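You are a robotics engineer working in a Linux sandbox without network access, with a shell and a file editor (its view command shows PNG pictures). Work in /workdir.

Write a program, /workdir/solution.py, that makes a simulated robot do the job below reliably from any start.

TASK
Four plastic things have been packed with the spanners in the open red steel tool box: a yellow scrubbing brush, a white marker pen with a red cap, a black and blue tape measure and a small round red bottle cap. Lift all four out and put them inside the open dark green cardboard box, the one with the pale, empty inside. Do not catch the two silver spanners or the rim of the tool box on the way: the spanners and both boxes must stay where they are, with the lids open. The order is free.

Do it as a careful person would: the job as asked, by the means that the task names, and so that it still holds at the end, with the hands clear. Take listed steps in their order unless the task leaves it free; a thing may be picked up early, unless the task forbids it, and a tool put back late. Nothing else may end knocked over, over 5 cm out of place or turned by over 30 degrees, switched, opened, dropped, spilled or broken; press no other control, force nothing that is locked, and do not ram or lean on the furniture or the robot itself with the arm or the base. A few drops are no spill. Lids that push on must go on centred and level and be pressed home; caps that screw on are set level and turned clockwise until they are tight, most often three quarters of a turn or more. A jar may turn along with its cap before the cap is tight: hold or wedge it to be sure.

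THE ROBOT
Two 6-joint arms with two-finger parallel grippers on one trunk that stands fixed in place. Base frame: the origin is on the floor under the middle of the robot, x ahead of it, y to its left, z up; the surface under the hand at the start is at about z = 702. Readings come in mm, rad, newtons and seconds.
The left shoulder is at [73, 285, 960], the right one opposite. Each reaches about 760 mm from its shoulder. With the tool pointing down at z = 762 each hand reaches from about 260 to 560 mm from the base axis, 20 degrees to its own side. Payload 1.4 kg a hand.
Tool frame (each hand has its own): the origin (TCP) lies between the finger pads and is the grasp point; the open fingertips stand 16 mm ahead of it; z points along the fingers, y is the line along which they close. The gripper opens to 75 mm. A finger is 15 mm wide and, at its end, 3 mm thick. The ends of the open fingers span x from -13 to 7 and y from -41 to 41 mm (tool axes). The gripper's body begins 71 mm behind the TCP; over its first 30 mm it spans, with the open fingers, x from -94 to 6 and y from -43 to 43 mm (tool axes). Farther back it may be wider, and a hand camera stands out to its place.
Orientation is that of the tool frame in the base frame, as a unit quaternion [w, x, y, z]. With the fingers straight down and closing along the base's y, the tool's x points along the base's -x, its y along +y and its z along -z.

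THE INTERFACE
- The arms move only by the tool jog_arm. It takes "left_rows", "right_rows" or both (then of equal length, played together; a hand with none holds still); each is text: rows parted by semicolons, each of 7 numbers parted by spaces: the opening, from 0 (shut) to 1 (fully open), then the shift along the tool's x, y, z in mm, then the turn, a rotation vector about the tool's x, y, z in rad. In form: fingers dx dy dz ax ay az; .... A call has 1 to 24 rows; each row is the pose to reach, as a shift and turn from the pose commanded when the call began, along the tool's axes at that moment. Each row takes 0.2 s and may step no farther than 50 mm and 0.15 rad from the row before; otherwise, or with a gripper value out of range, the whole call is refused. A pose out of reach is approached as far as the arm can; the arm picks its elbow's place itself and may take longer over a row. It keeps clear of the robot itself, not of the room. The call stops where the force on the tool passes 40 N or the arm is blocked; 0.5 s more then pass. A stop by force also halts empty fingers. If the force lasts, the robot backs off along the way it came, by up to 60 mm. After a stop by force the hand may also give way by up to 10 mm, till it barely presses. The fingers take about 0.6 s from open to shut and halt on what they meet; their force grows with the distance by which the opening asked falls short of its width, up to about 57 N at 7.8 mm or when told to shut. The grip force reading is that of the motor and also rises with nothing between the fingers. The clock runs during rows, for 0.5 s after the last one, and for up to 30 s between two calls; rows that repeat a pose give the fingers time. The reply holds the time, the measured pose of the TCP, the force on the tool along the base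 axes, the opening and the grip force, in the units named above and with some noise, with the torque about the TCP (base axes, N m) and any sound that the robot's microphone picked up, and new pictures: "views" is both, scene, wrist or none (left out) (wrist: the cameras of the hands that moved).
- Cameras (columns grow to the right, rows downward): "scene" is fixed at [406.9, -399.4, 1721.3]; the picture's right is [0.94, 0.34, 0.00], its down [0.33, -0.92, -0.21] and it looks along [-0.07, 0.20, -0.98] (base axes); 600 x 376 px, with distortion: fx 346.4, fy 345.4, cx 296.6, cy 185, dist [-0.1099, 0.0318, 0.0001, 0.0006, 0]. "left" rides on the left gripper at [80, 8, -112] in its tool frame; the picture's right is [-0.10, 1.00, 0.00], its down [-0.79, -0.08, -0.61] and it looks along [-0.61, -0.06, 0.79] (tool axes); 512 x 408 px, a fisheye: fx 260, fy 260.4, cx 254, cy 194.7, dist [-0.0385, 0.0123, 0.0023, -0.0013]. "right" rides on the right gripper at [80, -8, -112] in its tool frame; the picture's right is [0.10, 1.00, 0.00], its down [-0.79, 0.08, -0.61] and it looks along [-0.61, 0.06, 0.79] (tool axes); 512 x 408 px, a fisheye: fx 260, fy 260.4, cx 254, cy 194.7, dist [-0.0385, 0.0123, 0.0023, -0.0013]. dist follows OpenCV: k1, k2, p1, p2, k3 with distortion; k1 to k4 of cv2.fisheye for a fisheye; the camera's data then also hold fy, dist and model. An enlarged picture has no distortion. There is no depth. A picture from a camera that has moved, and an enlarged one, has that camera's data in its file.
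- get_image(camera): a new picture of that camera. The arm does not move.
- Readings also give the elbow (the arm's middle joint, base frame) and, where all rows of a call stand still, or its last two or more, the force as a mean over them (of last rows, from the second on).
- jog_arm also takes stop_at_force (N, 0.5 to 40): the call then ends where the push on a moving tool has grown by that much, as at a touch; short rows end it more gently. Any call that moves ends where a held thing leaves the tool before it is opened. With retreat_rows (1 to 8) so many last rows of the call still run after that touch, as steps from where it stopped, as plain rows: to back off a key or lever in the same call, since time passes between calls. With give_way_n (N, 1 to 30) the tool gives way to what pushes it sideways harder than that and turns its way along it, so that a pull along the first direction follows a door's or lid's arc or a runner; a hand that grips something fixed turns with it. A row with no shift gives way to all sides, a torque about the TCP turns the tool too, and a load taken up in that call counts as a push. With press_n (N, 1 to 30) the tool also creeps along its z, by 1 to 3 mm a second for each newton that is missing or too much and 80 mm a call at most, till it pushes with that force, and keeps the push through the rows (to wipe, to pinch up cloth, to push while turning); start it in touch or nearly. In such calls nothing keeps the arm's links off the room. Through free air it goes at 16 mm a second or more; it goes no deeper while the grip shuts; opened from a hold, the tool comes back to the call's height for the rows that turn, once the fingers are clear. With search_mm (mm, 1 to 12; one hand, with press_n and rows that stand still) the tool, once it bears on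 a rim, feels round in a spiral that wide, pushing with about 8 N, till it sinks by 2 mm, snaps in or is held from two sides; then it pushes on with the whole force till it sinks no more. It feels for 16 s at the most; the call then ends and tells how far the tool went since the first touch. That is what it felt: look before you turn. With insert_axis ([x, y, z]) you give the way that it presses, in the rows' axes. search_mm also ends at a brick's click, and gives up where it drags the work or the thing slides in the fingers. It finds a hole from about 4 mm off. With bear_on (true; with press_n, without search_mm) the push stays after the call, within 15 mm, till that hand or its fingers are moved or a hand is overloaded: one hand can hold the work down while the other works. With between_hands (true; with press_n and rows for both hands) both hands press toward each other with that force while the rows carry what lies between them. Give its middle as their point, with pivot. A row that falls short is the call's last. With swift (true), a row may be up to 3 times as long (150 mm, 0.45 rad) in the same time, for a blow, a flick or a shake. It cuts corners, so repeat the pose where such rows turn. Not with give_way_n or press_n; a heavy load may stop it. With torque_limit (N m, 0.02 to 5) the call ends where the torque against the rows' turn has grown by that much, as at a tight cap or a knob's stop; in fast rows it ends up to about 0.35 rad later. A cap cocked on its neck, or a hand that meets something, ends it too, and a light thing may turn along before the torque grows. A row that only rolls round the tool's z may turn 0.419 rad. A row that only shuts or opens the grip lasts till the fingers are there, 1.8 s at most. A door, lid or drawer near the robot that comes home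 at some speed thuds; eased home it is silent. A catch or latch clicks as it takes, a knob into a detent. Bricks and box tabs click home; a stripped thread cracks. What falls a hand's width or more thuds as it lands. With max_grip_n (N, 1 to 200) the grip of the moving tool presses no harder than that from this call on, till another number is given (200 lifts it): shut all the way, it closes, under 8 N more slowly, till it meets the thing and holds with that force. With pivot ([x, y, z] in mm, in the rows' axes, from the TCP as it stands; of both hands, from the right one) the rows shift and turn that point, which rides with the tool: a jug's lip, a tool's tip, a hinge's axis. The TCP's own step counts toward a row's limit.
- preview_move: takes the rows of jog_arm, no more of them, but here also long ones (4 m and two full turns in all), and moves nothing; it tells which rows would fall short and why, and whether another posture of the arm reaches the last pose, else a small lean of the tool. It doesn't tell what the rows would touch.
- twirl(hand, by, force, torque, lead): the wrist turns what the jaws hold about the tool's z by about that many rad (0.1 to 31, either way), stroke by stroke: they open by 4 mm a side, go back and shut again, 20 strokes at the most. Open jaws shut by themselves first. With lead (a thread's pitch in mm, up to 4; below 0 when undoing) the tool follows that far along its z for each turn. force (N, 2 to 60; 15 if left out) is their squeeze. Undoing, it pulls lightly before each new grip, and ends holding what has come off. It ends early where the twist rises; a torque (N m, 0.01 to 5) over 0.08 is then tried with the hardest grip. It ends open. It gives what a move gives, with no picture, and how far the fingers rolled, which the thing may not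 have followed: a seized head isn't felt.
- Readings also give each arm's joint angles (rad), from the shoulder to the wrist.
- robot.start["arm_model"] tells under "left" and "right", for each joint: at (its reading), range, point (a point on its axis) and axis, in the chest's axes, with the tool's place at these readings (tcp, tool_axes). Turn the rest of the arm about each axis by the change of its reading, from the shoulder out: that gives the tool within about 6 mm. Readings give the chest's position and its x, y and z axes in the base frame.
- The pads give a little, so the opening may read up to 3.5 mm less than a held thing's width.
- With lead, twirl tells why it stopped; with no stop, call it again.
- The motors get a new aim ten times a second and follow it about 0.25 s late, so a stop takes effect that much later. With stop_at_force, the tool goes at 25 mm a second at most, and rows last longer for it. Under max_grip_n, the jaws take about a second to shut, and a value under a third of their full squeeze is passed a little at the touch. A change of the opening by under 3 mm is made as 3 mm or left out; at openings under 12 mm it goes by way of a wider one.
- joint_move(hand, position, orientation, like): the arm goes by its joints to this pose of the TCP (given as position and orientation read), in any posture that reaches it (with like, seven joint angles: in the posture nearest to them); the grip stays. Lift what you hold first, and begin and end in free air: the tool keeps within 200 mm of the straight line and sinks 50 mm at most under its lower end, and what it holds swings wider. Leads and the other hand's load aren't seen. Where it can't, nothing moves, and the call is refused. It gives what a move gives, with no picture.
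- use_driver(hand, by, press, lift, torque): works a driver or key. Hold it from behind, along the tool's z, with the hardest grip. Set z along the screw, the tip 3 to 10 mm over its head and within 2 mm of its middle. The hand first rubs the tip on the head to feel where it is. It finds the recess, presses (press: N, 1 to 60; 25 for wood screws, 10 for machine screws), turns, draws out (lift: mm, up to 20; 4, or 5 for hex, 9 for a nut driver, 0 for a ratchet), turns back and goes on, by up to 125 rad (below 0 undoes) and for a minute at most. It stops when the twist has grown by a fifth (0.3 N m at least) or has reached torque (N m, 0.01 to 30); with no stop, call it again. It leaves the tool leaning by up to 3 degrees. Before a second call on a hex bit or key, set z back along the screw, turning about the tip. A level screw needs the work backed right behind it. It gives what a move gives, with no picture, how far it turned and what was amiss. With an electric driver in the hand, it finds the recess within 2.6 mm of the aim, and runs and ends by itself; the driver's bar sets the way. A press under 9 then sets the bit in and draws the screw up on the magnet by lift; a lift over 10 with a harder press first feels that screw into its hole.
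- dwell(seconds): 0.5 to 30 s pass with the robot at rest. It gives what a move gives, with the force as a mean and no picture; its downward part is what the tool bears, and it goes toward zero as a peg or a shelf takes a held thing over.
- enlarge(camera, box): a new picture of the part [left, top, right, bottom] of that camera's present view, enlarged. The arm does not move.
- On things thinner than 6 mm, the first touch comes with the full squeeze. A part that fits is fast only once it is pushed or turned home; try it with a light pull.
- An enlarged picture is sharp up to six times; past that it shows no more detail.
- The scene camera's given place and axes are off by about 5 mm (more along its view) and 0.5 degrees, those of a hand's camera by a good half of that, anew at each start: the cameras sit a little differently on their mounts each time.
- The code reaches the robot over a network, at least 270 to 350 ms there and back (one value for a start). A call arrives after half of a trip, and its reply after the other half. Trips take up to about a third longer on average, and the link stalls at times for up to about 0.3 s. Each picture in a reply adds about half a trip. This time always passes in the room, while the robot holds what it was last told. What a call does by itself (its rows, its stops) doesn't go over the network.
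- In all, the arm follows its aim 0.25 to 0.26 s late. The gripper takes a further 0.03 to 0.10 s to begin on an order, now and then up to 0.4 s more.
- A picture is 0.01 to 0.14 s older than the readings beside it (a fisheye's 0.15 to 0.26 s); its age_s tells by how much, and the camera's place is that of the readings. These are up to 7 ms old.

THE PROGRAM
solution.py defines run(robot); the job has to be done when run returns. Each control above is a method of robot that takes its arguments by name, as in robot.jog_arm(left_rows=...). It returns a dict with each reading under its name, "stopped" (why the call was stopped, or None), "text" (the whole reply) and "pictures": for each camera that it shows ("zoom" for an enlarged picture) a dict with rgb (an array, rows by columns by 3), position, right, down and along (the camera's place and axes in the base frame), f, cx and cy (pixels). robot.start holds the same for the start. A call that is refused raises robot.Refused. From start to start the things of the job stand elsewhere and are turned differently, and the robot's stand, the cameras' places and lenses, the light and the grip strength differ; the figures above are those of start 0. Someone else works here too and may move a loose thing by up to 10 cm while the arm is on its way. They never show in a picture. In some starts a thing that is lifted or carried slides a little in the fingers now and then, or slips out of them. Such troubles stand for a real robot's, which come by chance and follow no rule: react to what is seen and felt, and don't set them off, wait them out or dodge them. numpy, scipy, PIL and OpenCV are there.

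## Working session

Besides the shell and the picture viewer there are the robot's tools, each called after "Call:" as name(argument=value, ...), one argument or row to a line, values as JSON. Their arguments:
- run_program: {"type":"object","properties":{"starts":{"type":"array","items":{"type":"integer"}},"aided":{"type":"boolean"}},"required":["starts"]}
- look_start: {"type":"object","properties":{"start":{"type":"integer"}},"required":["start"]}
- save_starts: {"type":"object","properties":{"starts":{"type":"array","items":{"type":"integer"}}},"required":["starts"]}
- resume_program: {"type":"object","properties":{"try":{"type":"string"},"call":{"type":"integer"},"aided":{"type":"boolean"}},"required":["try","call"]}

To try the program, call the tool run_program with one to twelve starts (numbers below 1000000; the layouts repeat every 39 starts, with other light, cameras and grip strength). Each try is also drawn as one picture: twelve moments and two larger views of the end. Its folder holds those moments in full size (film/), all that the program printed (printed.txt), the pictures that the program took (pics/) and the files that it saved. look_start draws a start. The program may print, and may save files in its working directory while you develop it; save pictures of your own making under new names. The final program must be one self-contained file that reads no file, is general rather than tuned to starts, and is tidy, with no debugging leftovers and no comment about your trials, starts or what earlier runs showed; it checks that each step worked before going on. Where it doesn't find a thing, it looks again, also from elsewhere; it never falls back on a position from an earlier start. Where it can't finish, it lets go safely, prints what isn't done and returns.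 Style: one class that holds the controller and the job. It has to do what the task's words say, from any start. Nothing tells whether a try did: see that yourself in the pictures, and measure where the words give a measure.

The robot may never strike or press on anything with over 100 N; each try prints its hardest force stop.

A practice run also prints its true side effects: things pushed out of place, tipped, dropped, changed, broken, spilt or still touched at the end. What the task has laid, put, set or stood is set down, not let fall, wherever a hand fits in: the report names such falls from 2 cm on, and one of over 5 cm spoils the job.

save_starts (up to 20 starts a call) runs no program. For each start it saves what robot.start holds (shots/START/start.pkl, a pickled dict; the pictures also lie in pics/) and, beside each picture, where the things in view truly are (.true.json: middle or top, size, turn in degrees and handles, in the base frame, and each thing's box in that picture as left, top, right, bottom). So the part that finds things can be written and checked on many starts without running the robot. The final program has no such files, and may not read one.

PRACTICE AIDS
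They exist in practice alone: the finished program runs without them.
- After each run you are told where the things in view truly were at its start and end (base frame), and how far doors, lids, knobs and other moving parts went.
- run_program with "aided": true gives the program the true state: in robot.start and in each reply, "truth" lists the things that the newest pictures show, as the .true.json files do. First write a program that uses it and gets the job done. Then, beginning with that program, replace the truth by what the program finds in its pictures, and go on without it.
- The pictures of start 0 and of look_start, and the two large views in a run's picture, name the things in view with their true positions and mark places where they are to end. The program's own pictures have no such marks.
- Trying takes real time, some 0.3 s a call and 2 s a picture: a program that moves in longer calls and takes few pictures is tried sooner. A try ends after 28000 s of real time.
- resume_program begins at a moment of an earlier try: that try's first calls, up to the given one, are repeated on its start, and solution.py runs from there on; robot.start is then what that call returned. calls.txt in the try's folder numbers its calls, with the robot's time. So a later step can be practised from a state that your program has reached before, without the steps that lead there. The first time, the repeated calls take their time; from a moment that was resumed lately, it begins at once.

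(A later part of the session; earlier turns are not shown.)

```bash
cd /workdir && cat src/d_plan.py
```

```text
    # ------------------------------------------------------------------------------------------ room to move

    def surroundings(self, hand, without=()):
        """Everything that this arm must keep off, as solids."""
        level = FLOOR if len(self.boxes) == 2 else 910      # keep high until the bench has been mapped
        solids = [solid(shift(), (-2000, -2000, 0), (2000, 2000, level), tag='floor')] + TRUNK
        for name, T in self.boxes.items():
            solids += BOXES[name].solids(T)
        for name, T in self.things.items():
            if name not in without:
                solids += thing_solids(name, T, 'packed' if self.place_of(T) == 'card' else name)
        for T in self.bottles:
            solids += thing_solids('bottle', T)
        return solids + (arm_solids(other_than(hand), self.joints(other_than(hand))) if hand else [])

    def room(self, hand, opening, solids, load=None, target=None, floor=6.0):
        """A function from joint angles to the gap left to each solid. load: balls that ride with the tool.
        Gaps that are narrow on purpose (to the floor, to the target) are credited with an allowance."""
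        balls = hand_balls(hand, opening) + ([load] if load is not None else [])
        tags = np.array([s.tag for s in solids])
        allowance = np.zeros((4 + len(balls), len(solids)), np.float32)
        allowance[0, tags == 'trunk'] = FAR
        allowance[4, tags == 'floor'] = floor
        allowance[4, np.isin(tags, SPANNERS)] = 5
        allowance[4:6, tags == target] = 8
        allowance[8:, tags == 'floor'] = floor + 3 + SLIDE
        allowance[8:, np.isin(tags, TO_MOVE + ('card',))] = 5
        allowance[8:, np.isin(tags, SPANNERS)] = SLIDE
        allowance[4:, tags == 'packed'] = NUDGE
        allowance[8:, tags == 'packed'] = NUDGE + 5

        def measure(q):
            links = link_poses(hand, np.atleast_2d(q))
            groups = list(zip(links, LINK_BALLS)) + [(links[-1], b) for b in balls]
            return np.minimum(gaps(groups, solids) + allowance, FAR).min(1)
        return measure

    def room_with(self, grasp):
        """The room for a hand with a load, which may hang lower than it was taken."""
        lower = inverse(grasp.origin) @ shift(z=-SLIDE) @ grasp.origin
        load = np.vstack([balls_of(grasp.name, grasp.carried @ T) for T in (shift(), lower)])
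        return self.room(grasp.hand, grasp.hold.width, self.surroundings(grasp.hand, (grasp.name,)), load)

    def room_now(self, hand, target=None):
        """The room for the hand as it is, with what it holds."""
        arm = self.arms[hand]
        if arm.held:
            return self.room_with(arm.held)
        return self.room(hand, arm.grip * FULL_OPENING, self.surroundings(hand), target=target)

    def slack(self, hand, q):
        """How far these true joint angles are from a limit, from full stretch, or from folding over the shoulder."""
        read = self.as_read(hand, q)
        bend = np.maximum(np.minimum(read[..., 2], q[..., 2] + 0.1) - STRAIGHT, 0)
        upper, fore, wrist = np.moveaxis(np.cumsum(read[..., 1:4], -1), -1, 0)
        out = 20 + 264 * np.sin(upper) + 245 * np.sin(fore) - 60 * np.cos(fore) + 74 * np.sin(wrist)
        return np.min([np.minimum(read - LIMITS[:, 0], LIMITS[:, 1] - read).min(-1), 0.65 * bend ** 2 - 0.05,
                       (out - 110) / 200], axis=0)

    def rate(self, hand, tools, room):
        """Joint angles for the tool poses and what it costs to stand there (infinite where it can't be done)."""
        q = joints_for(hand, tools)
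        slack = self.slack(hand, q)
        cost = np.full(len(q), np.inf)
        able = slack > 0.06
        if able.any():
            gap = room(q[able])
            cost[able] = np.where(gap.min(1) > 5, risk(gap).sum(1) + (0.12 / slack[able]) ** 2, np.inf)
        return q, cost

    # --------------------------------------------------------------------------------------------------- paths

    def way_out(self, hand, q, room):
        """Steps from a tight spot up into open space, by a beam search that keeps the gaps wide."""
        trails, costs = q[None, None], np.zeros(1)
        for _ in range(32):
            if room(trails[0, -1]).min() > 32 or tool_pose(hand, trails[0, -1])[2, 3] > 1060:
                break
            parent = np.arange(240) % len(trails)
            step = RANDOM.normal(size=(240, 6)) * [4, 4, 3, 2 * DEG, 2 * DEG, 2.5 * DEG] + [0, 0, 7, 0, 0, 0]
            step[:len(trails)] = [0, 0, 9, 0, 0, 0]
            s = step.T
            tools = shift(*s[:3]) @ tool_pose(hand, trails[parent, -1]) @ turn(0, s[3]) @ turn(1, s[4]) @ turn(2, s[5])
            new = joints_for(hand, tools)
            slack = self.slack(hand, new)
            cost = (0.7 * costs[parent] + risk(room(new)).sum(1) + (0.08 / np.maximum(slack, 0.002)) ** 2
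                    - 0.04 * s[2])
            best = np.argsort(cost)[:16]
            trails, costs = np.concatenate([trails[parent[best]], new[best, None]], 1), cost[best]
        return trails[0]

    def bridge(self, hand, start, goal, room):
        """A route between two open spots, by trees grown from both ends; None if none is found."""
        need = min(room(start).min() - 1, room(goal).min() - 1, 24)
        trees = [[[start]], [[goal]]]

        def grow(tree, aim):
            route = min(tree, key=lambda r: np.linalg.norm((r[-1] - aim) * LEVER))
            line = resample([route[-1], aim], 14)[1:]
            free = np.cumprod((room(line).min(1) > need) & (self.slack(hand, line) > 0)).sum()
            tree += [route + [line[i]] for i in range(free - 1, -1, -5)]
            return route + [line[free - 1]] if free else route, free == len(line)

        for attempt in range(1500):
            side = attempt % 2
            spread = RANDOM.normal(size=6) * [0.4, 0.5, 0.4, 0.5, 0.4, 0.5] * RANDOM.uniform(0.2, 1.3)
            aim = start + RANDOM.uniform() * (goal - start) + spread - [0, 0.3, 0, 0.15, 0, 0]
            route = grow(trees[side], aim)[0] if attempt else [start]
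            back, met = grow(trees[1 - side], route[-1])
            if met:
                return np.array(back + route[::-1] if side else route + back[::-1])
            need = max(need * 0.998, min(need, 8))
        return None

    def shorten(self, hand, path, room):
        """Straighten stretches of the path, some joints at a time, wherever that leaves room enough."""
        def ease(q):
            return np.minimum(np.c_[room(q).min(1), 200 * self.slack(hand, q)], 30)

        for _ in range(3):
            path = resample(path, 12)
            before = ease(path)
            for _ in range(40):
                i, j = np.sort(RANDOM.choice(len(path), 2, replace=False)) + [0, 1]
                joints = RANDOM.uniform(size=6) < RANDOM.uniform(0.3, 1.3)
                trial = np.where(joints, np.linspace(path[i], path[j - 1], j - i), path[i:j])
                if (ease(trial) > before[i:j] - 0.01).all():
                    path[i:j] = trial
        return path

    def relax(self, hand, path, room, rounds, loaded=False):
        """Pull the path short and smooth while pushing it away from obstacles and joint limits."""
        if loaded:
            fence = ConvexHull(np.vstack([self.footprints(), tool_pose(hand, path[0])[:2, 3]])).equations
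            up = tool_pose(hand, path[0])[2, :3]

        def field(q):
            gap = room(q)
            cost = risk(gap, 22).sum(1) + (0.08 / np.maximum(self.slack(hand, q), 0.01)) ** 2
            if loaded:      # carry over the boxes, and upright
                tools = tool_pose(hand, q)
                beyond = (tools[:, :2, 3] @ fence[:, :2].T + fence[:, 2]).max(1) + 40
                cost += (np.maximum(beyond, 0) / 35) ** 2 + 4 * (1 - tools[:, 2, :3] @ up)
            return cost, gap.min()

        def total(p):
            length = np.linalg.norm(np.diff(p, axis=0) * LEVER, axis=1).sum()
            cost, tightest = field(resample(p, 5))
            return (cost[1:] + cost[:-1] + 1).mean() * length, tightest

        (cost, tightest), stride, history = total(path), 4.0, [np.inf] * 15
        for _ in range(rounds):
            trial, history = resample(path, 10), history + [cost]
            n = len(trial) - 2
            if n < 1 or cost > 0.98 * history[-16]:
                break
            probes = trial[1:-1, None] + np.vstack([np.zeros(6), np.diag(0.7 / LEVER)])
            values = field(probes.reshape(-1, 6))[0].reshape(n, 7)
            slope = (values[:, 1:] - values[:, :1]) / 0.7
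            slope -= np.diff(trial * LEVER, 2, axis=0) * (0.5 + np.minimum(values[:, :1], 1.5)) / 100
            along = (trial[2:] - trial[:-2]) * LEVER
            slope -= along * ((slope * along).sum(1) / ((along ** 2).sum(1) + 1e-6))[:, None]
            slope /= np.maximum(np.linalg.norm(slope, axis=1, keepdims=True) / 0.4, 1)
            step = np.linalg.solve(RANDOM.uniform(2.02, 2.4) * np.eye(n) - np.eye(n, k=1) - np.eye(n, k=-1), slope)
            trial[1:-1] -= stride * step / max(np.linalg.norm(step, axis=1).max(), 1e-6) / LEVER
            trial_cost, trial_tightest = total(trial)
            if trial_cost < cost and trial_tightest >= min(tightest, 8) - 0.01:
                path, cost, tightest, stride = trial, trial_cost, trial_tightest, min(stride * 1.4, 16)
            else:
                stride = stride / 2 if stride > 1 else 6.0
        return path

    def is_clear(self, hand, path, room, gap=5):
        """Does the path keep within reach and leave this gap, or about as much as its ends do?"""
        path = resample(path, 4)
        left, slack = room(path).min(1), self.slack(hand, path)
        return left.min() > min(left[0] - 2, left[-1] - 2, gap) and slack.min() > min(slack[0] - 0.005, 0)

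    def route(self, hand, start, goal, room, loaded=False):
        """A clear path in true joint angles; None if none is found."""
        if self.slack(hand, goal) < 0:
            return None
        line = resample([start, goal], 5)
        if len(line) < 30 and self.is_clear(hand, line, room, 8):
            return self.relax(hand, line, room, 30)
        for _ in range(2):
            head, tail = self.way_out(hand, start, room), self.way_out(hand, goal, room)
            middle = self.bridge(hand, head[-1], tail[-1], room)
            if middle is not None:
                path = self.shorten(hand, np.vstack([head, middle, tail[::-1]]), room)
                path = resample(self.relax(hand, path, room, 60, loaded), 5)
                for i in range(len(path) - 8, 0, -12):      # each tight stretch once more, by itself
                    a, b = max(i - 24, 0), i + 8
                    if room(path[a:b]).min() < 22:
                        stretch = resample(self.relax(hand, path[a:b], room, 25, loaded), 5)
                        path = np.vstack([path[:a], stretch, path[b:]])
                if self.is_clear(hand, path, room):
                    return path
        return None

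    def path_to(self, hand, goal, room, loaded=False):
        path = self.route(hand, self.joints(hand), goal, room, loaded)
        if path is None:
            raise RuntimeError(f'there is no clear path for the {hand} arm')
        return path

    def bend(self, hand, path, goal, room):
        """The path, changed to end at a new goal and to suit what has just been seen."""
        bent = self.relax(hand, resample(path + np.linspace(0, 1, len(path))[:, None] * (goal - path[-1]), 3), room, 20)
        return bent if self.is_clear(hand, bent, room) else self.path_to(hand, goal, room)

    # ------------------------------------------------------------------------------------- grasps and places

    def grasps(self, name, T, hand, without=(), spare=24, lift=0):
        """The good ways for this hand to take the thing at T, best first.
        spare: how much wider than the thing the fingers open; lift: how far their tips keep off the floor."""
        others = self.surroundings(None, (*without, name))
        solids, level, found = others + thing_solids(name, T), level_of(name, T), []
        for h in SHAPES[name].holds:
            axis, point = T[:3, :3] @ h.axis, apply(T, h.point)[0]
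            if abs(axis[2]) > 0.5:
                continue
            opening = min(h.width + spare, FULL_OPENING)
            flip, skew, roll, pitch = grid((-90, 90), h.skews, h.rolls, range(-50, 31, 10)) * DEG
            square = np.sign(flip) * np.arcsin(axis[2]) if h.flat else roll
            tools, squared = (shift(*point) @ turn(2, np.arctan2(axis[1], axis[0]) + flip + a) @ DOWN @ turn(0, b)
                              @ turn(1, pitch) @ shift(1, 0, -6) for a, b in ((skew, roll), (0, square)))
            tips = hand_balls(hand, opening)[0]
            rise = level + 1.5 + min(lift, point[2] - level - 4) - (apply(tools, tips)[..., 2] - tips[:, 3]).min(1)
            rise = shift(z=rise if point[2] < level + 14 else np.maximum(rise, 0))
            tools, carried = rise @ tools, inverse(rise @ squared) @ T      # the pads square the thing as they shut
            q, cost = self.rate(hand, tools, self.room(hand, opening, solids, target=name, floor=FAR))
            cost += (h.cost + lift + (pitch / (40 * DEG)) ** 2 + (skew / (9 * DEG)) ** 2
                     + 2 * (roll / max(max(h.rolls) * DEG, 0.1)) ** 2)
            shut = gaps([(tools, np.vstack(hand_balls(hand, h.width)[:2]))], others[1:]).min((1, 2))
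            found += [Record(name=name, hand=hand, hold=h, opening=opening, tool=tools[i], q=q[i], cost=cost[i],
                             carried=carried[i], origin=T)      # nothing else may come between the fingers
                      for i in np.flatnonzero(np.isfinite(cost) & (shut > -1))]
        return sorted(found, key=lambda g: g.cost)

    def choice_of_grasps(self, name, T, without=(), count=14, extra=0):
        """For each hand some good grasps that differ, with an extra cost on each."""
        choice = []
        for hand in HANDS:
            kept, found = [], self.grasps(name, T, hand, without)
            if not found or found[0].cost > AWKWARD / 2:
                found += [g for spare, lift in ((12, 0), (24, 4), (12, 4), (24, 9))
                          for g in self.grasps(name, T, hand, without, spare, lift)]
            found.sort(key=lambda g: g.cost)
            while found and len(kept) < count:
                kept.append(found[0])
                offsets = np.array([g.carried for g in found]) - found[0].carried
                apart = np.linalg.norm(offsets / [0.42, 0.42, 0.42, 18], axis=(1, 2))
                found = [g for g, distance in zip(found, apart) if distance > 1]
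            for g in kept:
                g.cost += extra + (self.arms[hand].seen_at is None)
            choice += kept
        return sorted(choice, key=lambda g: g.cost)

    def spots(self, name, T, box, without=(), stack=False):
        """Poses in which the thing, lying as it does at T, fits on the floor of a box, and what each costs.
        With stack it may also go on top of a low thing, which is the worse the more easily it tips."""
        half, poses = np.array(BOXES[box].half) - [10, 7], []
        *steps, yaw_step = (18, 7, 15) if box == 'card' else (18, 25, 30)
        for yaw in np.arange(0, 360, yaw_step) * DEG:
            outline = apply(turn(2, yaw) @ attitude_of(T), corners_of(name))[:, :2]
            low, high = -half - outline.min(0), half - outline.max(0)
            if (low < high).all():
                x, y = grid(*[np.linspace(a, b, int((b - a) / step) + 2) for a, b, step in zip(low, high, steps)])
                poses.append(planar(x, y, yaw))
        poses = RANDOM.permutation(np.concatenate(poses))
        if box == 'card' and name in self.berths:       # try many close to the place that was meant for it
            close = planar(*(self.berths[name] + RANDOM.normal(size=(450, 3)) * [9, 6, 7 * DEG]).T)
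            outlines = apply(close @ attitude_of(T), corners_of(name))[..., :2]
            poses = np.vstack([close[(np.abs(outlines) < CARD_HALF).all((1, 2))], poses])
        poses = set_down(name, self.boxes[box] @ poses @ attitude_of(T), FLOOR)
        solids, found = self.surroundings(None, (*without, name)), []
        leeway = [SHAPES[name].leeway + 2 * (s.tag == 'packed') for s in solids[1:]]
        size, barred = np.ptp(apply(attitude_of(T), corners_of(name)), axis=0), np.ones(len(poses), bool)
        for rise in (0, 8, 20, 24, 33) if stack else (0,):
            gap = gaps([(shift(z=rise) @ poses, filling_of(name))], solids[1:])[:, 0]
            free = np.flatnonzero(barred & (gap.min(1) > 0))[:300 if rise else 900]
            extra = 20 + 2 * rise * (size[2] / size[:2].min()) ** 2 if rise else 0
            found.append((shift(z=rise) @ poses[free], risk(gap[free] + leeway).sum(1) + extra))
            barred &= gap.min(1) <= 0
        return *map(np.concatenate, zip(*found)), solids

    def releases(self, grasp):
        """Poses of the tool, in the frame of the thing at rest, from which it can be let go; each with its cost."""
        name, T = grasp.name, grasp.origin
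        tool, tips = T @ inverse(grasp.carried), hand_balls(grasp.hand, grasp.hold.width + 12)[0]
        level = planar(*T[:2, 3], np.arctan2(-tool[0, 1], tool[1, 1]), T[2, 3])
        for roll, pitch in [(0, 0), (0, -10), (0, 10)] + [(roll, 0) for roll in SHAPES[name].leans]:
            lean = level @ turn(0, roll * DEG) @ turn(1, pitch * DEG) @ inverse(level)
            lowest = min(level_of(name, lean @ T), apply(lean @ tool, tips)[:, 2].min() - 2)
            yield inverse(T) @ shift(z=level_of(name, T) - lowest) @ lean @ tool, abs(roll) / 8 + abs(pitch) / 3

    def placings(self, grasps, poses, costs, solids):
        """For each pose of the thing, the cheapest of the grasps that can set it down there; best first."""
        best, lowest = {}, np.full(len(poses), np.inf)
        for g in grasps:
            room = self.room(g.hand, g.hold.width + 12, solids, floor=FAR)
            for release, extra in self.releases(g):
                todo = np.flatnonzero(lowest > costs + g.cost + extra + 2)
                if len(todo):
                    tools = poses[todo] @ release
                    q, cost = self.rate(g.hand, tools, room)
                    cost += costs[todo] + g.cost + extra + 0.15 * np.abs(q - g.q).max(1)
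                    for k in np.flatnonzero(cost < lowest[todo]):
                        best[todo[k]] = Record(grasp=g, thing=poses[todo[k]], tool=tools[k], q=q[k], cost=cost[k])
                        lowest[todo[k]] = cost[k]
        return sorted(best.values(), key=lambda p: p.cost)

    def options(self, name, box, without=(), stack=False):
        """Ways to move the thing into a box, best first."""
        T = self.things[name]
        return self.placings(self.choice_of_grasps(name, T, without), *self.spots(name, T, box, without, stack))

    def prospects(self, name, without, stack):
        """Ways to pack the thing; if it is hard to take, also those that a shift to a handier place may open up."""
        T = self.things.get(name, shift())
        spots = self.spots(name, T, 'card', without, stack)
        grasps = self.choice_of_grasps(name, T, without) if name in self.things else []
        ways = self.placings(grasps, *spots)
        if ways and ways[0].grasp.cost < AWKWARD:
            return ways
        handy = set_down(name, self.boxes['card'] @ attitude_of(T), FLOOR)
        return self.placings(grasps + self.choice_of_grasps(name, handy, TO_MOVE, 4, AWKWARD), *spots)

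    def leave_room(self, options, later, stack=False):
        """The option that is cheapest once the things that come later have been fitted in as well, and that cost."""
        names, lists = [options[0].grasp.name], [options]
        for name in later:
            ways = self.prospects(name, names, stack)
            if ways:
                names, lists = names + [name], lists + [ways]
        lists = [ways[:100] + ways[100::len(ways) // 300 + 1] for ways in lists]

        def hindrance(first, second):
            ways = lists[second]
            solids = [s for way in lists[first] for s in thing_solids(names[first], way.thing)]
            tools, grasp = np.array([way.tool for way in ways]), ways[0].grasp
            groups = [(np.array([way.thing for way in ways]), filling_of(names[second]))]
            groups += [(tools, balls) for balls in hand_balls(grasp.hand, grasp.hold.width + 12)[:3]]
            gap = gaps(groups, solids).reshape(len(ways), len(groups), len(lists[first]), -1).min(3).T
            of_thing, of_hand = gap[:, 0], gap[:, 1:].min(1) + NUDGE
            leeway = min(SHAPES[names[i]].leeway for i in (first, second)) + 2
            return risk(np.minimum(of_thing + leeway, of_hand)) + CLASH * ((of_thing < 0.5) | (of_hand < 7.5))

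        order = sorted(range(len(names)), key=lambda i: TO_FIND.index(names[i]))       # the bulkiest first
        picks, costs = np.zeros((1, 0), int), np.zeros(1)
        for n, i in enumerate(order):
            total = costs[:, None] + [way.cost for way in lists[i]]
            for column, j in enumerate(order[:n]):
                total += (hindrance(j, i) if j < i else hindrance(i, j).T)[picks[:, column]]
            rows, new = np.unravel_index(np.argsort(total, axis=None)[:6000], total.shape)
            picks, costs = np.c_[picks[rows], new], total[rows, new]
        for i, pick in zip(order, picks[0]):
            berth = inverse(self.boxes['card']) @ lists[i][pick].thing
            self.berths[names[i]] = np.r_[berth[:2, 3], yaw_of(berth)]
        DEBUG('pack', [(names[i][:4], round(float(lists[i][k].cost), 1)) for i, k in zip(order, picks[0])], costs[0])
        return lists[0][picks[0, order.index(0)]], costs[0]

    def best_repacking(self, name, packed, within):
        """A move within the green box that brings the cost of packing this thing under that; None if none does."""
        found = [(None, within)]
        for other in packed:
            ways = self.options(name, 'card', (other,), stack=True) and self.options(other, 'card')
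            if ways:
                found.append(self.leave_room(ways, [name], stack=True))
        return min(found, key=lambda pair: pair[1])[0]

    def drags(self, name, hand):
        """Ways to slide the thing along under the shut fingertips: the tool's poses, and where the thing ends."""
        T, solids = self.things[name], self.surroundings(None, (name,))
        corners, tips = apply(T, corners_of(name)), hand_balls(hand, 0)[0]
        top = np.r_[corners[:, :2].mean(0), corners[:, 2].max()]
        room = self.room(hand, 0, solids, floor=FAR)

        def touching(p):
            x, y, yaw, roll, pitch = p.T
            tools = turn(2, yaw) @ DOWN @ turn(0, roll) @ turn(1, pitch)
            points = apply(tools, tips)
            weight = np.exp(points[..., 2:].min(1, keepdims=True) - points[..., 2:])
            return shift(x, y, 1.5) @ shift(*(top - (points * weight).sum(1) / weight.sum(1)).T) @ tools

        def ease(p):
            q = joints_for(hand, shift(z=HOVER / 2) @ touching(p))
            return -(risk(room(q)).sum(1) + risk(100 * self.slack(hand, q), 12) + (p ** 2) @ [0.04, 0.04, 0, 2, 2])

        guesses = RANDOM.uniform(-1, 1, (3000, 5)) * [3, 3, np.pi, 0.9, 0.7]
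        first = climb(ease, guesses, np.array([2, 2, 0.3, 0.15, 0.15]), 14, 200)[0]
        others, part, ways = [s for s in solids if s.tag != 'floor'], np.linspace(0, 1, 8)[:, None], []
        _, width, height = np.ptp(apply(attitude_of(T), corners_of(name)), axis=0)
        for length, heading in product((40, 65, 90), np.arange(0, 360, 20) * DEG):
            stroke = length * np.array([np.cos(heading), np.sin(heading)])
            things = shift(*(part * stroke).T) @ T
            gap = gaps([(things, filling_of(name))], others)[:, 0]
            if (gap > np.minimum(gap[0] - 1, 12)).all():
                strokes = [touching(first + part * np.r_[stroke, 0, -upright * first[3:]])
                           for upright in (0, 0.25, 0.5, 0.75, 1)]
                costs = [self.rate(hand, shift(z=HOVER / 2) @ tools, room)[1].max() for tools in strokes]
                tipping = (height / width * np.sin(heading - yaw_of(T))) ** 4
                ways.append(Record(name=name, hand=hand, tools=strokes[np.argmin(costs)], thing=things[-1],
                                   cost=min(costs) + risk(gap[4:].min()) + length / 60 + tipping))
        return ways

    def needs_righting(self, name):
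        return name == 'brush' and self.things[name][2, 2] < 0.9

    def rightings(self, name):
        """Ways to set the toppled brush down in the tool box so nearly upright that it rocks onto its bristles."""
        T = self.things[name]
        tilted = turn(0, np.sign(T[2, 1]) * 26 * DEG)
        return self.placings(self.choice_of_grasps(name, T), *self.spots(name, tilted, 'steel'))

    def best_shift(self, name, within, without=()):
        """A drag, or a move within the tool box, that brings the cost of packing the thing under this; or None."""
        T = self.things[name]
        shifts = self.rightings(name) if self.needs_righting(name) else self.options(name, 'steel')
        if name != 'brush':
            shifts += [drag for hand in HANDS for drag in self.drags(name, hand)]
        spots, tried, best = None, [T], None
        size = np.ptp(corners_of(name)[:, 0]) / 2 * (name not in ROUND)
        for way in sorted(shifts, key=lambda way: way.cost):
            end = settled(name, way.thing)
            apart = [np.linalg.norm((end - other)[:2] * [size, 0, size, 1]) for other in tried]
            if len(tried) <= 40 and way.cost < min(RASH, within - 4) and min(apart) > 14 + size / 4:
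                tried.append(end)
                spots = spots or self.spots(name, end, 'card', without)
                grasps = [g for g in self.choice_of_grasps(name, end, count=5) if way.cost + g.cost < within]
                way.after = min([then.cost for then in self.placings(grasps, *spots)], default=np.inf)
                if way.cost + way.after < within:
                    best, within = way, way.cost + way.after
        return best

    def viewpoint(self, hand, points):
        """Joint angles of a roomy pose from which the hand's camera sees most of the points, and that share."""
        solids, arm = self.surroundings(hand), self.arms[hand]
        yaw, roll, pitch, far = RANDOM.uniform((-np.pi, -0.8, -0.8, 210), (np.pi, 0.8, 0.8, 380), (3000, 4)).T
        tools = (shift(*points[RANDOM.integers(len(points), size=3000)].T) @ turn(2, yaw) @ DOWN @ turn(0, roll)
                 @ turn(1, pitch) @ shift(0.26 * far - 80, 0, 112 - 0.97 * far))
        room = self.room(hand, FULL_OPENING, solids)
        q, cost = self.rate(hand, tools, lambda q: room(q) - (12 if arm.seen_at is None else 0))
        cost += 0.3 * np.abs(q - self.joints(hand)).max(1) + far / 400
        points = points[RANDOM.permutation(len(points))[:150]]
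        options = [(np.inf, None, 0)]
        for i in np.argsort(cost)[:min(150, np.isfinite(cost).sum())]:
            view = Record(pose=tools[i] @ arm.mount, lens=self.robot.start['pictures'][hand])
            share = in_sight(view, points, solids + hand_solids(tools[i], FULL_OPENING)).mean()
            options.append((cost[i] - 6 * share, q[i], share))
        return min(options, key=lambda option: option[0])[1:]
```

```bash
cd /workdir && cat src/f_act.py
```

```text
    # ------------------------------------------------------------------------------------- taking and putting

    def holds(self, hand):
        held = self.arms[hand].held
        return held is not None and 0.45 * held.hold.width < self.opening(hand) < held.hold.width + 7

    def reach_for(self, name, hand, tool, path):
        """Bring the hand to the tool pose, which is meant for the thing where it is believed to be now."""
        planned = self.things[name]
        self.odds.setdefault(name, 1.0)

        def look(picture):
            self.watch_things(hand, picture, name)
            q = joints_for(hand, self.things[name] @ inverse(planned) @ tool)
            if self.room_now(hand, name)(q).min() < 2:
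                raise RuntimeError(f'there is no room at the {name}')
            return q

        path, room = self.approach(hand, path, self.place_of(planned), look, name)
        self.follow(hand, path, room, speed=12)
        self.settle(hand, path[-1], 2.2)
        miss = (inverse(tool_pose(hand, path[-1])) @ self.tool(hand))[:3, 3]
        if np.linalg.norm(miss) > 9:
            raise RuntimeError(f'the {hand} hand does not get to the {name}')
        return miss

    def take(self, grasp, path):
        hand, name = grasp.hand, grasp.name
        miss = self.reach_for(name, hand, grasp.tool, path)
        self.set_grip(hand, 0, max_grip_n=SHAPES[name].force)
        grasp.origin, grasp.carried = self.things.pop(name), shift(-miss[0], 0, -miss[2]) @ grasp.carried
        self.arms[hand].held = grasp
        DEBUG('grip', name, self.opening(hand), miss)
        upright = grasp.origin[2, 2] > 0.9      # a hold bears out the way it lies; a miss speaks against it
        self.odds[name] = 1.0 if self.holds(hand) == upright else 1.2
        if not self.holds(hand):
            self.let_go(hand, grasp.origin)
            del self.things[name]
            raise RuntimeError(f'the {hand} hand did not get hold of the {name}')

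    def check_hold(self, hand):
        if not self.holds(hand):
            raise RuntimeError(f'the {self.arms[hand].held.name} has slipped out of the hand')

    def landing(self, grasp, thing, q):
        """Joint angles near q that bring the load to the pose thing, as upright as there is room for."""
        hand, name, shares = grasp.hand, grasp.name, np.linspace(0, 1, 5)
        tilt = twist_of(inverse(thing) @ tool_pose(hand, q) @ grasp.carried) * [0, 0, 0, 1, 1, 1]
        poses = set_down(name, thing @ np.array([pose_of(tilt * share) for share in shares]), level_of(name, thing))
        choice = joints_for(hand, poses @ inverse(grasp.carried))
        cost = risk(self.room_with(grasp)(choice)).sum(1) + risk(100 * self.slack(hand, choice), 12)
        DEBUG('landing', tilt[3:] / DEG, cost)
        return choice[np.argmin(cost + (shares * np.linalg.norm(tilt) / (5 * DEG)) ** 2)]

    def over(self, grasp, q):
        """Joint angles straight above these, to lower the load from; the same ones if there is no room above."""
        above, room = joints_for(grasp.hand, shift(z=SLIDE + 5) @ tool_pose(grasp.hand, q)), self.room_with(grasp)
        return above if room(above).min() > min(room(q).min() - 2, 8) and self.slack(grasp.hand, above) > 0.04 else q

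    def put(self, hand, thing, path, q):
        """Carry what the hand holds along the path, and lower it till it stands at the pose thing, with joints q."""
        held = self.arms[hand].held

        def look(picture):
            nonlocal q
            self.check_hold(hand)
            if held.name == 'brush':        # its round handle lets it swing
                self.watch_load(hand, picture)
                q = self.landing(held, thing, q)
            return self.over(held, q)

        path, room = self.approach(hand, path, self.place_of(thing), look)
        DEBUG('straight down', (tool_pose(hand, path[-1]) - tool_pose(hand, q))[2, 3] > 5)
        path, goal = resample([*path, q], 2), tool_pose(hand, q)
        above = max((tool_pose(hand, path)[:, 2, 3] > goal[2, 3] + SLIDE + 3).sum(), 2)
        self.follow(hand, path[:above], room, speed=12)
        self.settle(hand, path[above - 1], 3.5)
        self.check_hold(hand)
        self.follow(hand, [*path[above - 1:], joints_for(hand, shift(z=-4) @ goal)], speed=7)
        DEBUG('put', held.name, (self.tool(hand) - goal)[:3, 3], self.reading[hand + '_wrist_force'], self.opening(hand))
        self.relieve(hand)
        self.check_hold(hand)
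        self.let_go(hand, shift(*(self.tool(hand) - goal)[:2, 3]) @ thing)

    def let_go(self, hand, thing):
        """Open the fingers, with the thing at that pose, and take the hand away."""
        arm = self.arms[hand]
        held, arm.held = arm.held, None
        self.things[held.name] = thing
        self.set_grip(hand, max(held.hold.width, self.opening(hand)) + 12)
        if self.tool(hand)[2, 2] > -0.5:        # a finger lies under the thing, and is drawn out lengthwise
            room = self.room(hand, self.opening(hand), self.surroundings(hand, (held.name,)))
            self.glide(hand, self.tool(hand) @ shift(z=-np.arange(0.0, 50, 2)), room)
            self.things[held.name] = settled(held.name, thing)
        self.park(hand, 'packed' if self.place_of(thing) == 'card' else held.name)

    def move(self, options, later=()):
        """Take a thing and set it down elsewhere. Nothing is lifted until there is a clear path for it."""
        for _ in range(4):
            way = self.leave_room(options, later)[0] if later else options[0]
            grasp, hand = way.grasp, way.grasp.hand
            DEBUG('move', grasp.name, hand, grasp.cost, way.cost, 'width', grasp.hold.width, 'to', way.thing[:3, 3])
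            self.make_ready(hand, grasp.opening)
            path = self.route(hand, self.joints(hand), grasp.q, self.room_now(hand, grasp.name))
            carry = self.route(hand, grasp.q, self.over(grasp, way.q), self.room_with(grasp), loaded=True)
            if path is not None and carry is not None:
                self.take(grasp, path)
                fade = np.clip(1 - np.arange(len(carry)) / 8, 0, 1)[:, None]
                return self.put(hand, way.thing, carry + fade * (self.joints(hand) - carry[0]), way.q)
            options = [other for other in options if other.grasp is not grasp] or options[1:] or options
        raise RuntimeError(f'there is no clear path for the {grasp.name}')

    def drag(self, way):
        """Press the shut fingertips on the thing's top and slide it to where it is easier to take."""
        hand, name, before = way.hand, way.name, self.things[way.name]
        DEBUG('drag', name, hand, way.cost, way.after, (way.thing - before)[:2, 3], np.arccos(-way.tools[[0, -1], 2, 2]) / DEG)
        self.make_ready(hand, 0)
        above = shift(z=HOVER) @ way.tools
        self.reach_for(name, hand, above[0], self.path_to(hand, joints_for(hand, above[0]), self.room_now(hand, name)))
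        offset = shift(*np.outer((self.things[name] - before)[:3, 3], np.linspace(1, 0, len(above))))
        stroke = joints_for(hand, offset @ shift(z=-PRESS - 3 * min(self.shifts[name] - 1, 3)) @ way.tools)
        clear = joints_for(hand, shift(z=HOVER) @ above[-1])
        for path in ([self.joints(hand), stroke[0]], stroke, [stroke[-1], clear]):
            self.follow(hand, path, speed=6)
        self.things[name] = way.thing
        self.park(hand, name)
        del self.things[name]       # the next survey finds where it has really got to

    def make_ready(self, hand, opening):
        self.get_bearings(hand)
        self.park(other_than(hand))
        self.set_grip(hand, opening, max_grip_n=200 if opening else 10)

    def free_hands(self):
        """After a mishap: set down again, where it was taken, what a hand still holds."""
        for hand, arm in self.arms.items():
            if self.holds(hand):
                goal = self.landing(arm.held, arm.held.origin, arm.held.q)
                path = self.path_to(hand, self.over(arm.held, goal), self.room_now(hand), loaded=True)
                self.put(hand, arm.held.origin, path, goal)
            arm.held = None

    # ----------------------------------------------------------------------------------------------- the job

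    def left_over(self):
        return [name for name in TO_MOVE if name not in self.things or self.place_of(self.things[name]) != 'card']

    def work_on(self, name, later):
        """One step toward getting this thing into the green box; False if there is none."""
        packed = [other for other in TO_MOVE if other not in self.left_over()]
        options, patient, first = self.options(name, 'card'), self.shifts[name] < 3, None
        if options and later:       # a rough plan for all, to be refined below
            options = self.options(name, 'card', stack=self.leave_room(options, later)[1] > CLASH)
        if not options or patient and options[0].grasp.cost > AWKWARD:
            first = self.best_shift(name, options[0].cost + 4 if options else CLASH)
        if not first and not options:
            options = self.options(name, 'card', stack=True)
            if self.needs_righting(name) or not options and not self.options(name, 'card', packed):
                first = self.best_shift(name, CLASH, packed)        # needed whatever else is moved
            if patient and not first:
                first = self.best_repacking(name, packed, min([2 * CLASH] + [way.cost for way in options]))
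        if first:
            self.shifts[name] += 1
            self.drag(first) if hasattr(first, 'tools') else self.move([first])
        elif options:
            self.move(options, later)
        return bool(first or options)

    def advance(self):
        """Work on the first thing that allows it; one that has given trouble goes to the back."""
        todo = sorted(self.left_over(), key=lambda name: self.tries[name] // 4)
        for name in todo:
            self.tries[name] += 1
            if name in self.things and self.work_on(name, [other for other in todo if other != name]):
                return
        for name in todo:       # nothing could be done, so the next survey looks for them afresh
            self.things.pop(name, None)

    def take_stock(self):
        self.free_hands()
        self.survey()

    def succeeds(self, step):
        try:
            step()
        except Exception as trouble:
            print('Trouble:', trouble)
            DEBUG(traceback.format_exc(-3) if not isinstance(trouble, RuntimeError) else '')
            return False
        return True

    def run(self):
        self.succeeds(self.set_out)
        mishaps = 0
        while mishaps < 4:
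            mishaps = 0 if self.succeeds(self.take_stock) else mishaps + 1
            if not mishaps:
                if all(self.tries[name] >= 12 for name in self.left_over()):
                    break
                self.succeeds(self.advance)
        for hand in HANDS:
            self.succeeds(lambda: self.withdraw(hand))
        left = self.left_over()
        print('Not in the green box: ' + ', '.join(left) if left else 'All four things are in the green box.')

    def withdraw(self, hand):
        """Lower what the hand may still hold as far as there is room, let go of it, and park."""
        held = self.arms[hand].held
        if self.holds(hand):
            self.glide(hand, shift(z=-np.arange(0.0, 400, 2)) @ self.tool(hand), self.room_now(hand))
            self.let_go(hand, self.tool(hand) @ held.carried)
        self.park(hand)


def run(robot):
    Job(robot).run()
```

```bash
cd /workdir && sed -n 1,260p src/a_geom.py
```

```text
"""Move the four plastic things from the red tool box into the green cardboard box.

The scene camera maps the bench. Each hand picture is matched against that map, which tells where the hand
truly is. Grasps, places and paths are chosen for the room they leave round the arm, and each step is checked.
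Units are mm and rad; poses are 4 x 4 matrices in the base frame.
"""
from itertools import chain, product
from types import SimpleNamespace as Record

import cv2
import numpy as np
from scipy.spatial import ConvexHull
from scipy.spatial.transform import Rotation

cv2.ipp.setUseIPP(False)        # OpenCV's own template matching is far quicker on small pictures

DEG = np.pi / 180
BENCH, FLOOR = 702.0, 705.0     # heights of the bench and of the floor of either box
RANDOM = np.random.default_rng(0)


# ---------------------------------------------------------------------------------------------------- poses

def turn(axis, angle):
    angle = np.asarray(angle, float)
    i, j = (axis + 1) % 3, (axis + 2) % 3
    T = np.zeros(angle.shape + (4, 4))
    T[..., axis, axis] = T[..., 3, 3] = 1
    T[..., i, i] = T[..., j, j] = np.cos(angle)
    T[..., j, i] = np.sin(angle)
    T[..., i, j] = -T[..., j, i]
    return T


def shift(x=0.0, y=0.0, z=0.0):
    T = np.zeros(np.broadcast(x, y, z).shape + (4, 4)) + np.eye(4)
    T[..., 0, 3], T[..., 1, 3], T[..., 2, 3] = x, y, z
    return T


def planar(x, y, yaw, z=0.0):
    return shift(x, y, z) @ turn(2, yaw)


def inverse(T):
    return np.linalg.inv(T)


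def apply(T, points):
    return np.asarray(points)[..., :3] @ T[..., :3, :3].swapaxes(-1, -2) + T[..., None, :3, 3]


def twist_of(T):
    return np.r_[T[:3, 3], Rotation.from_matrix(T[:3, :3]).as_rotvec()]


def pose_of(twist):
    T = shift(*twist[:3])
    T[:3, :3] = cv2.Rodrigues(np.array(twist[3:], float))[0]
    return T


def yaw_of(T):
    return np.arctan2(T[..., 1, 0], T[..., 0, 0])


def shift_between(A, B):
    return np.linalg.norm((A - B)[:3, 3])


def grid(*axes):
    return np.array(list(product(*axes)), float).T


# ------------------------------------------------------------------------------------------------- the arms

HANDS = ('right', 'left')
SIDE = {'right': 1, 'left': -1}
LIMITS = np.array([[-2.4, 2.4], [-1.3, 2.0], [0.5, 3.0], [-1.53, 1.53], [0.4, 2.74], [-2.05, 2.05]])
LEVER = np.array([450.0, 450.0, 350.0, 250.0, 200.0, 130.0])    # how far the hand sweeps per rad of each joint
STIFFNESS = np.array([80.0, 80.0, 80.0, 10.0, 10.0, 10.0])      # N m per rad
STRAIGHT = np.arctan2(60, 245)      # the elbow's angle at full stretch; past it the arm would fold the other way
PARKED = np.array([-1.2, -0.35, 1.75, 1.35, np.pi / 2, 0.0])
DOWN = turn(1, np.pi)
FLANGE = turn(1, np.pi / 2) @ shift(44, 0, 166.3)
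FULL_OPENING = 75.0


def other_than(hand):
    return HANDS[hand == 'right']


def link_poses(hand, q):
    """Poses of upper arm, forearm, the two wrist links and the tool."""
    s, q = SIDE[hand], np.moveaxis(np.asarray(q, float), -1, 0)
    upper = shift(60, -300 * s, 960) @ turn(2, s * q[0]) @ shift(20) @ turn(1, q[1])
    fore = upper @ shift(z=264) @ turn(1, q[2] - np.pi / 2)
    wrist = fore @ shift(245, 0, 60) @ turn(1, q[3])
    knuckle = wrist @ shift(74) @ turn(2, s * (np.pi / 2 - q[4]))
    return upper, fore, wrist, knuckle, knuckle @ turn(0, s * q[5]) @ FLANGE


def tool_pose(hand, q):
    return link_poses(hand, q)[-1]


def joints_for(hand, T, least_bend=0.0):
    """Elbow-up joint angles for tool poses; a pose beyond reach is approached until the elbow has the least bend."""
    s = SIDE[hand]
    W = shift(-60, 300 * s, -960) @ T @ inverse(FLANGE)
    azimuth = np.arctan2(W[..., 1, 3], W[..., 0, 3])
    W = turn(2, -azimuth) @ W
    pitch = np.arctan2(-W[..., 2, 0], W[..., 0, 0])
    out, up = W[..., 0, 3] - 20 - 74 * np.cos(pitch), W[..., 2, 3] + 74 * np.sin(pitch)
    a, b = 264.0, np.hypot(245, 60)
    bend = np.arccos(np.clip((out ** 2 + up ** 2 - a * a - b * b) / (2 * a * b), -1, np.cos(least_bend)))
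    shoulder = np.arctan2(out, up) - np.arctan2(b * np.sin(bend), a + b * np.cos(bend))
    elbow = bend + STRAIGHT
    return np.stack([s * azimuth, shoulder, elbow, pitch - shoulder - elbow + np.pi / 2,
                     np.pi / 2 - s * np.arcsin(np.clip(W[..., 1, 0], -1, 1)),
                     s * np.arctan2(-W[..., 1, 2], W[..., 1, 1])], -1)


def sag(hand, q):
    """How far one newton that hangs at the tool pulls each joint off its aim."""
    heights = tool_pose(hand, q + np.vstack([np.zeros(6), 1e-3 * np.eye(6)]))[:, 2, 3]
    return (heights[1:] - heights[0]) / STIFFNESS


def resample(path, step):
    """The same path through joint space, in even steps."""
    path = np.asarray(path, float)
    length = np.r_[0, np.cumsum(np.linalg.norm(np.diff(path, axis=0) * LEVER, axis=1))]
    at = np.linspace(0, length[-1], int(length[-1] / step) + 2)
    return np.stack([np.interp(at, length, column) for column in path.T], 1)


def beads(radius, *corners, gap=12.0):
    """Balls (x, y, z, radius) strung along a line through the corners."""
    corners = np.array(corners, float)
    points = [corners[:1]] + [np.linspace(a, b, int(np.linalg.norm(b - a) / gap + 1.9))[1:]
                              for a, b in zip(corners[:-1], corners[1:])]
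    points = np.vstack(points)
    return np.c_[points, np.full(len(points), radius)]


def hand_balls(hand, opening):
    """Fingertips, rest of the fingers, gripper body and camera as balls in the tool frame."""
    def both(*strings):
        balls = np.vstack(strings) + [0, opening / 2, 0, 0]
        return np.vstack([balls, balls * [1, -1, 1, 1]])
    tips = both(beads(1.5, (4.5, 8, -12), (4.5, 1.5, 14.5), (-4, 1.5, 14.5), (-26, 3, -12), gap=7),
                beads(1.5, (4.5, 1.5, 4), (4.5, 1.5, -8)))
    fingers = both(beads(3, (3, 9, -21), (3, 23, -52), (-91, 23, -53), (-62, 8, -41), (-35, 3, -21)),
                   beads(3, (3, 23, -63), (-91, 23, -63), gap=16), beads(3, (-20, 7, -20), (-22, 17, -42)),
                   beads(3, (3, 3, -22), (3, 3, -52)), beads(3, (-91, 3, -53), (-91, 12, -53)))
    rail = [(1, -38), (1, 38), (-89, 38), (-89, -38), (1, -38)]
    body = np.vstack([beads(5, *[(x, y, z) for x, y in rail], gap=16) for z in (-68, -81)]
                     + [beads(29, (-44, 0, -95), (-44, 0, -170), gap=15), beads(14, (-83, 0, -86), (-83, 0, -98))])
    y = -8 * SIDE[hand]
    return [tips, fingers, body, np.vstack([beads(7, (-12, 0, -122), (70, y, -122)), [[88, y, -122, 19]]])]


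LINK_BALLS = [beads(44, (0, 0, 60), (0, 0, 264), gap=35),
              np.vstack([beads(37, (10, 0, 55), (215, 0, 60), gap=25), [[0, 0, 0, 52]]]),
              np.array([[0, 0, 0, 44], [22, 0, 18, 42], [42, 0, 42, 36]], float),
              np.array([[0, 0, 10, 33], [0, 0, 28, 35], [0, 0, 46, 37]], float)]


# --------------------------------------------------------------------------------------- room between things

FAR = 60.0      # gaps wider than this are all alike


def solid(T, low, high, pad=0.0, tag='', round_=False):
    """A block (or upright cylinder) that spans low to high in the frame T, thickened by pad."""
    low, high = np.array(low, float), np.array(high, float)
    return Record(frame=inverse(T @ shift(*(low + high) / 2)), half=(high - low) / 2, pad=pad, tag=tag, round=round_)


def gaps(groups, solids):
    """Gap of each group of balls, given as (poses, balls), to each solid: an array of poses x groups x solids."""
    frames = np.array([s.frame for s in solids], np.float32)
    half = np.array([s.half for s in solids], np.float32)
    pad = np.array([s.pad for s in solids], np.float32)
    round_ = np.array([s.round for s in solids])
    result = np.full((len(groups[0][0]), len(groups), len(solids)), FAR, np.float32)
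    for g, (poses, balls) in enumerate(groups):
        poses, balls = poses.astype(np.float32), balls.astype(np.float32)
        middle = np.append((balls[:, :3].min(0) + balls[:, :3].max(0)) / 2, np.float32(1))
        span = (np.linalg.norm(balls[:, :3] - middle[:3], axis=1) + balls[:, 3]).max()
        rough = ((poses @ middle) @ frames[:, :3].reshape(-1, 4).T).reshape(len(poses), -1, 3)
        rough = np.maximum(np.abs(rough) - half, 0)
        near = np.argwhere(np.einsum('psi,psi->ps', rough, rough) < (span + pad + FAR) ** 2)
        columns = np.vstack([balls[:, :3].T, np.ones(len(balls), np.float32)])
        for p, s in (near[i:i + 1500].T for i in range(0, len(near), 1500)):
            d = np.abs((frames[s, :3] @ poses[p]).reshape(-1, 4) @ columns).reshape(len(p), 3, -1)
            discs = round_[s]
            if discs.any():
                d[discs, 0], d[discs, 1] = np.hypot(d[discs, 0], d[discs, 1]), 0
            d -= half[s][:, :, None]
            inside = np.minimum(d.max(1), 0)
            np.maximum(d, 0, out=d)
            distance = np.sqrt(np.einsum('pik,pik->pk', d, d)) + inside - balls[:, 3]
            result[p, g, s] = np.minimum(distance.min(1) - pad[s], FAR)
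    return result


def risk(gap, scale=15.0):
    """Cost of a gap: about 1 at the given scale, rising fast below it."""
    floor = scale / 4
    return (scale / np.maximum(gap, floor)) ** 2 - (scale / FAR) ** 2 + 4 * np.maximum(floor - gap, 0)


# ---------------------------------------------------------------------------------- shapes of boxes and things

STEEL_HALF, STEEL_RIM = (192.5, 121.5), 778.0
STEEL_LID = shift(0, 124, STEEL_RIM) @ turn(0, -100 * DEG)      # the lid lies along -y of this frame
CARD_HALF, CARD_RIM = (111.0, 76.0), 773.0
CARD_LID = shift(0, 76, 775) @ turn(0, -150 * DEG)


def walls(T, half, low, high, thick, tag, middle=0.0):
    x, y = half
    T = T @ shift(y=middle)
    return [solid(T, (*a, low), (*b, high), tag=tag) for a, b in (
        ((-x, -y), (thick[0] - x, y)), ((x - thick[0], -y), (x, y)),
        ((-x, -y), (x, thick[1] - y)), ((-x, y - thick[1]), (x, y)))]


def steel_solids(T):
    lid = T @ STEEL_LID
    return (walls(T, STEEL_HALF, BENCH, STEEL_RIM, (4, 4), 'steel')
            + walls(lid, (194, 124), 0, 26, (5, 5), 'steel', -123)
            + [solid(lid, (-194, -247, 22), (194, 1, 27), tag='steel'),
               solid(lid, (-75, -140, 27), (75, -105, 65), tag='steel')]
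            + [solid(lid, (x - 22, -257, 0), (x + 22, -247, 24), tag='steel') for x in (-140, 140)]
            + [solid(T, (x - 16, -135, 740), (x + 16, -122, 795), tag='steel') for x in (-140, 140)])


def card_solids(T):
    lid = T @ CARD_LID
    ears = [lid @ shift(s * 111, -153) @ turn(2, s * 15 * DEG) @ shift(s * 23) for s in (-1, 1)]
    return (walls(T, CARD_HALF, BENCH, CARD_RIM, (5, 2), 'card')
            + [solid(lid, (-112, -154, -1), (112, 0, 2), tag='card lid'),
               solid(lid, (-112, -155, -66), (112, -152, 0), tag='card lid')]
            + [solid(ear, (-23, -3, -62), (23, 3, -8), tag='card lid') for ear in ears])


TRUNK = [solid(shift(), (-60, -415, 825), (172, 415, 893), tag='trunk'),
         solid(shift(), (-35, -35, 893), (35, 35, 1700), tag='trunk', round_=True)]


def arm_solids(hand, q):
    upper, fore, _, _, tool = link_poses(hand, q)
    return [solid(upper, (0, 0, 0), (0, 0, 264), 50), solid(fore, (0, 0, 50), (265, 0, 50), 50),
            solid(tool, (-85, -50, -250), (0, 50, 0), 20), solid(tool, (0, 0, -122), (90, 0, -122), 25)]


def hand_solids(tool, opening):
```

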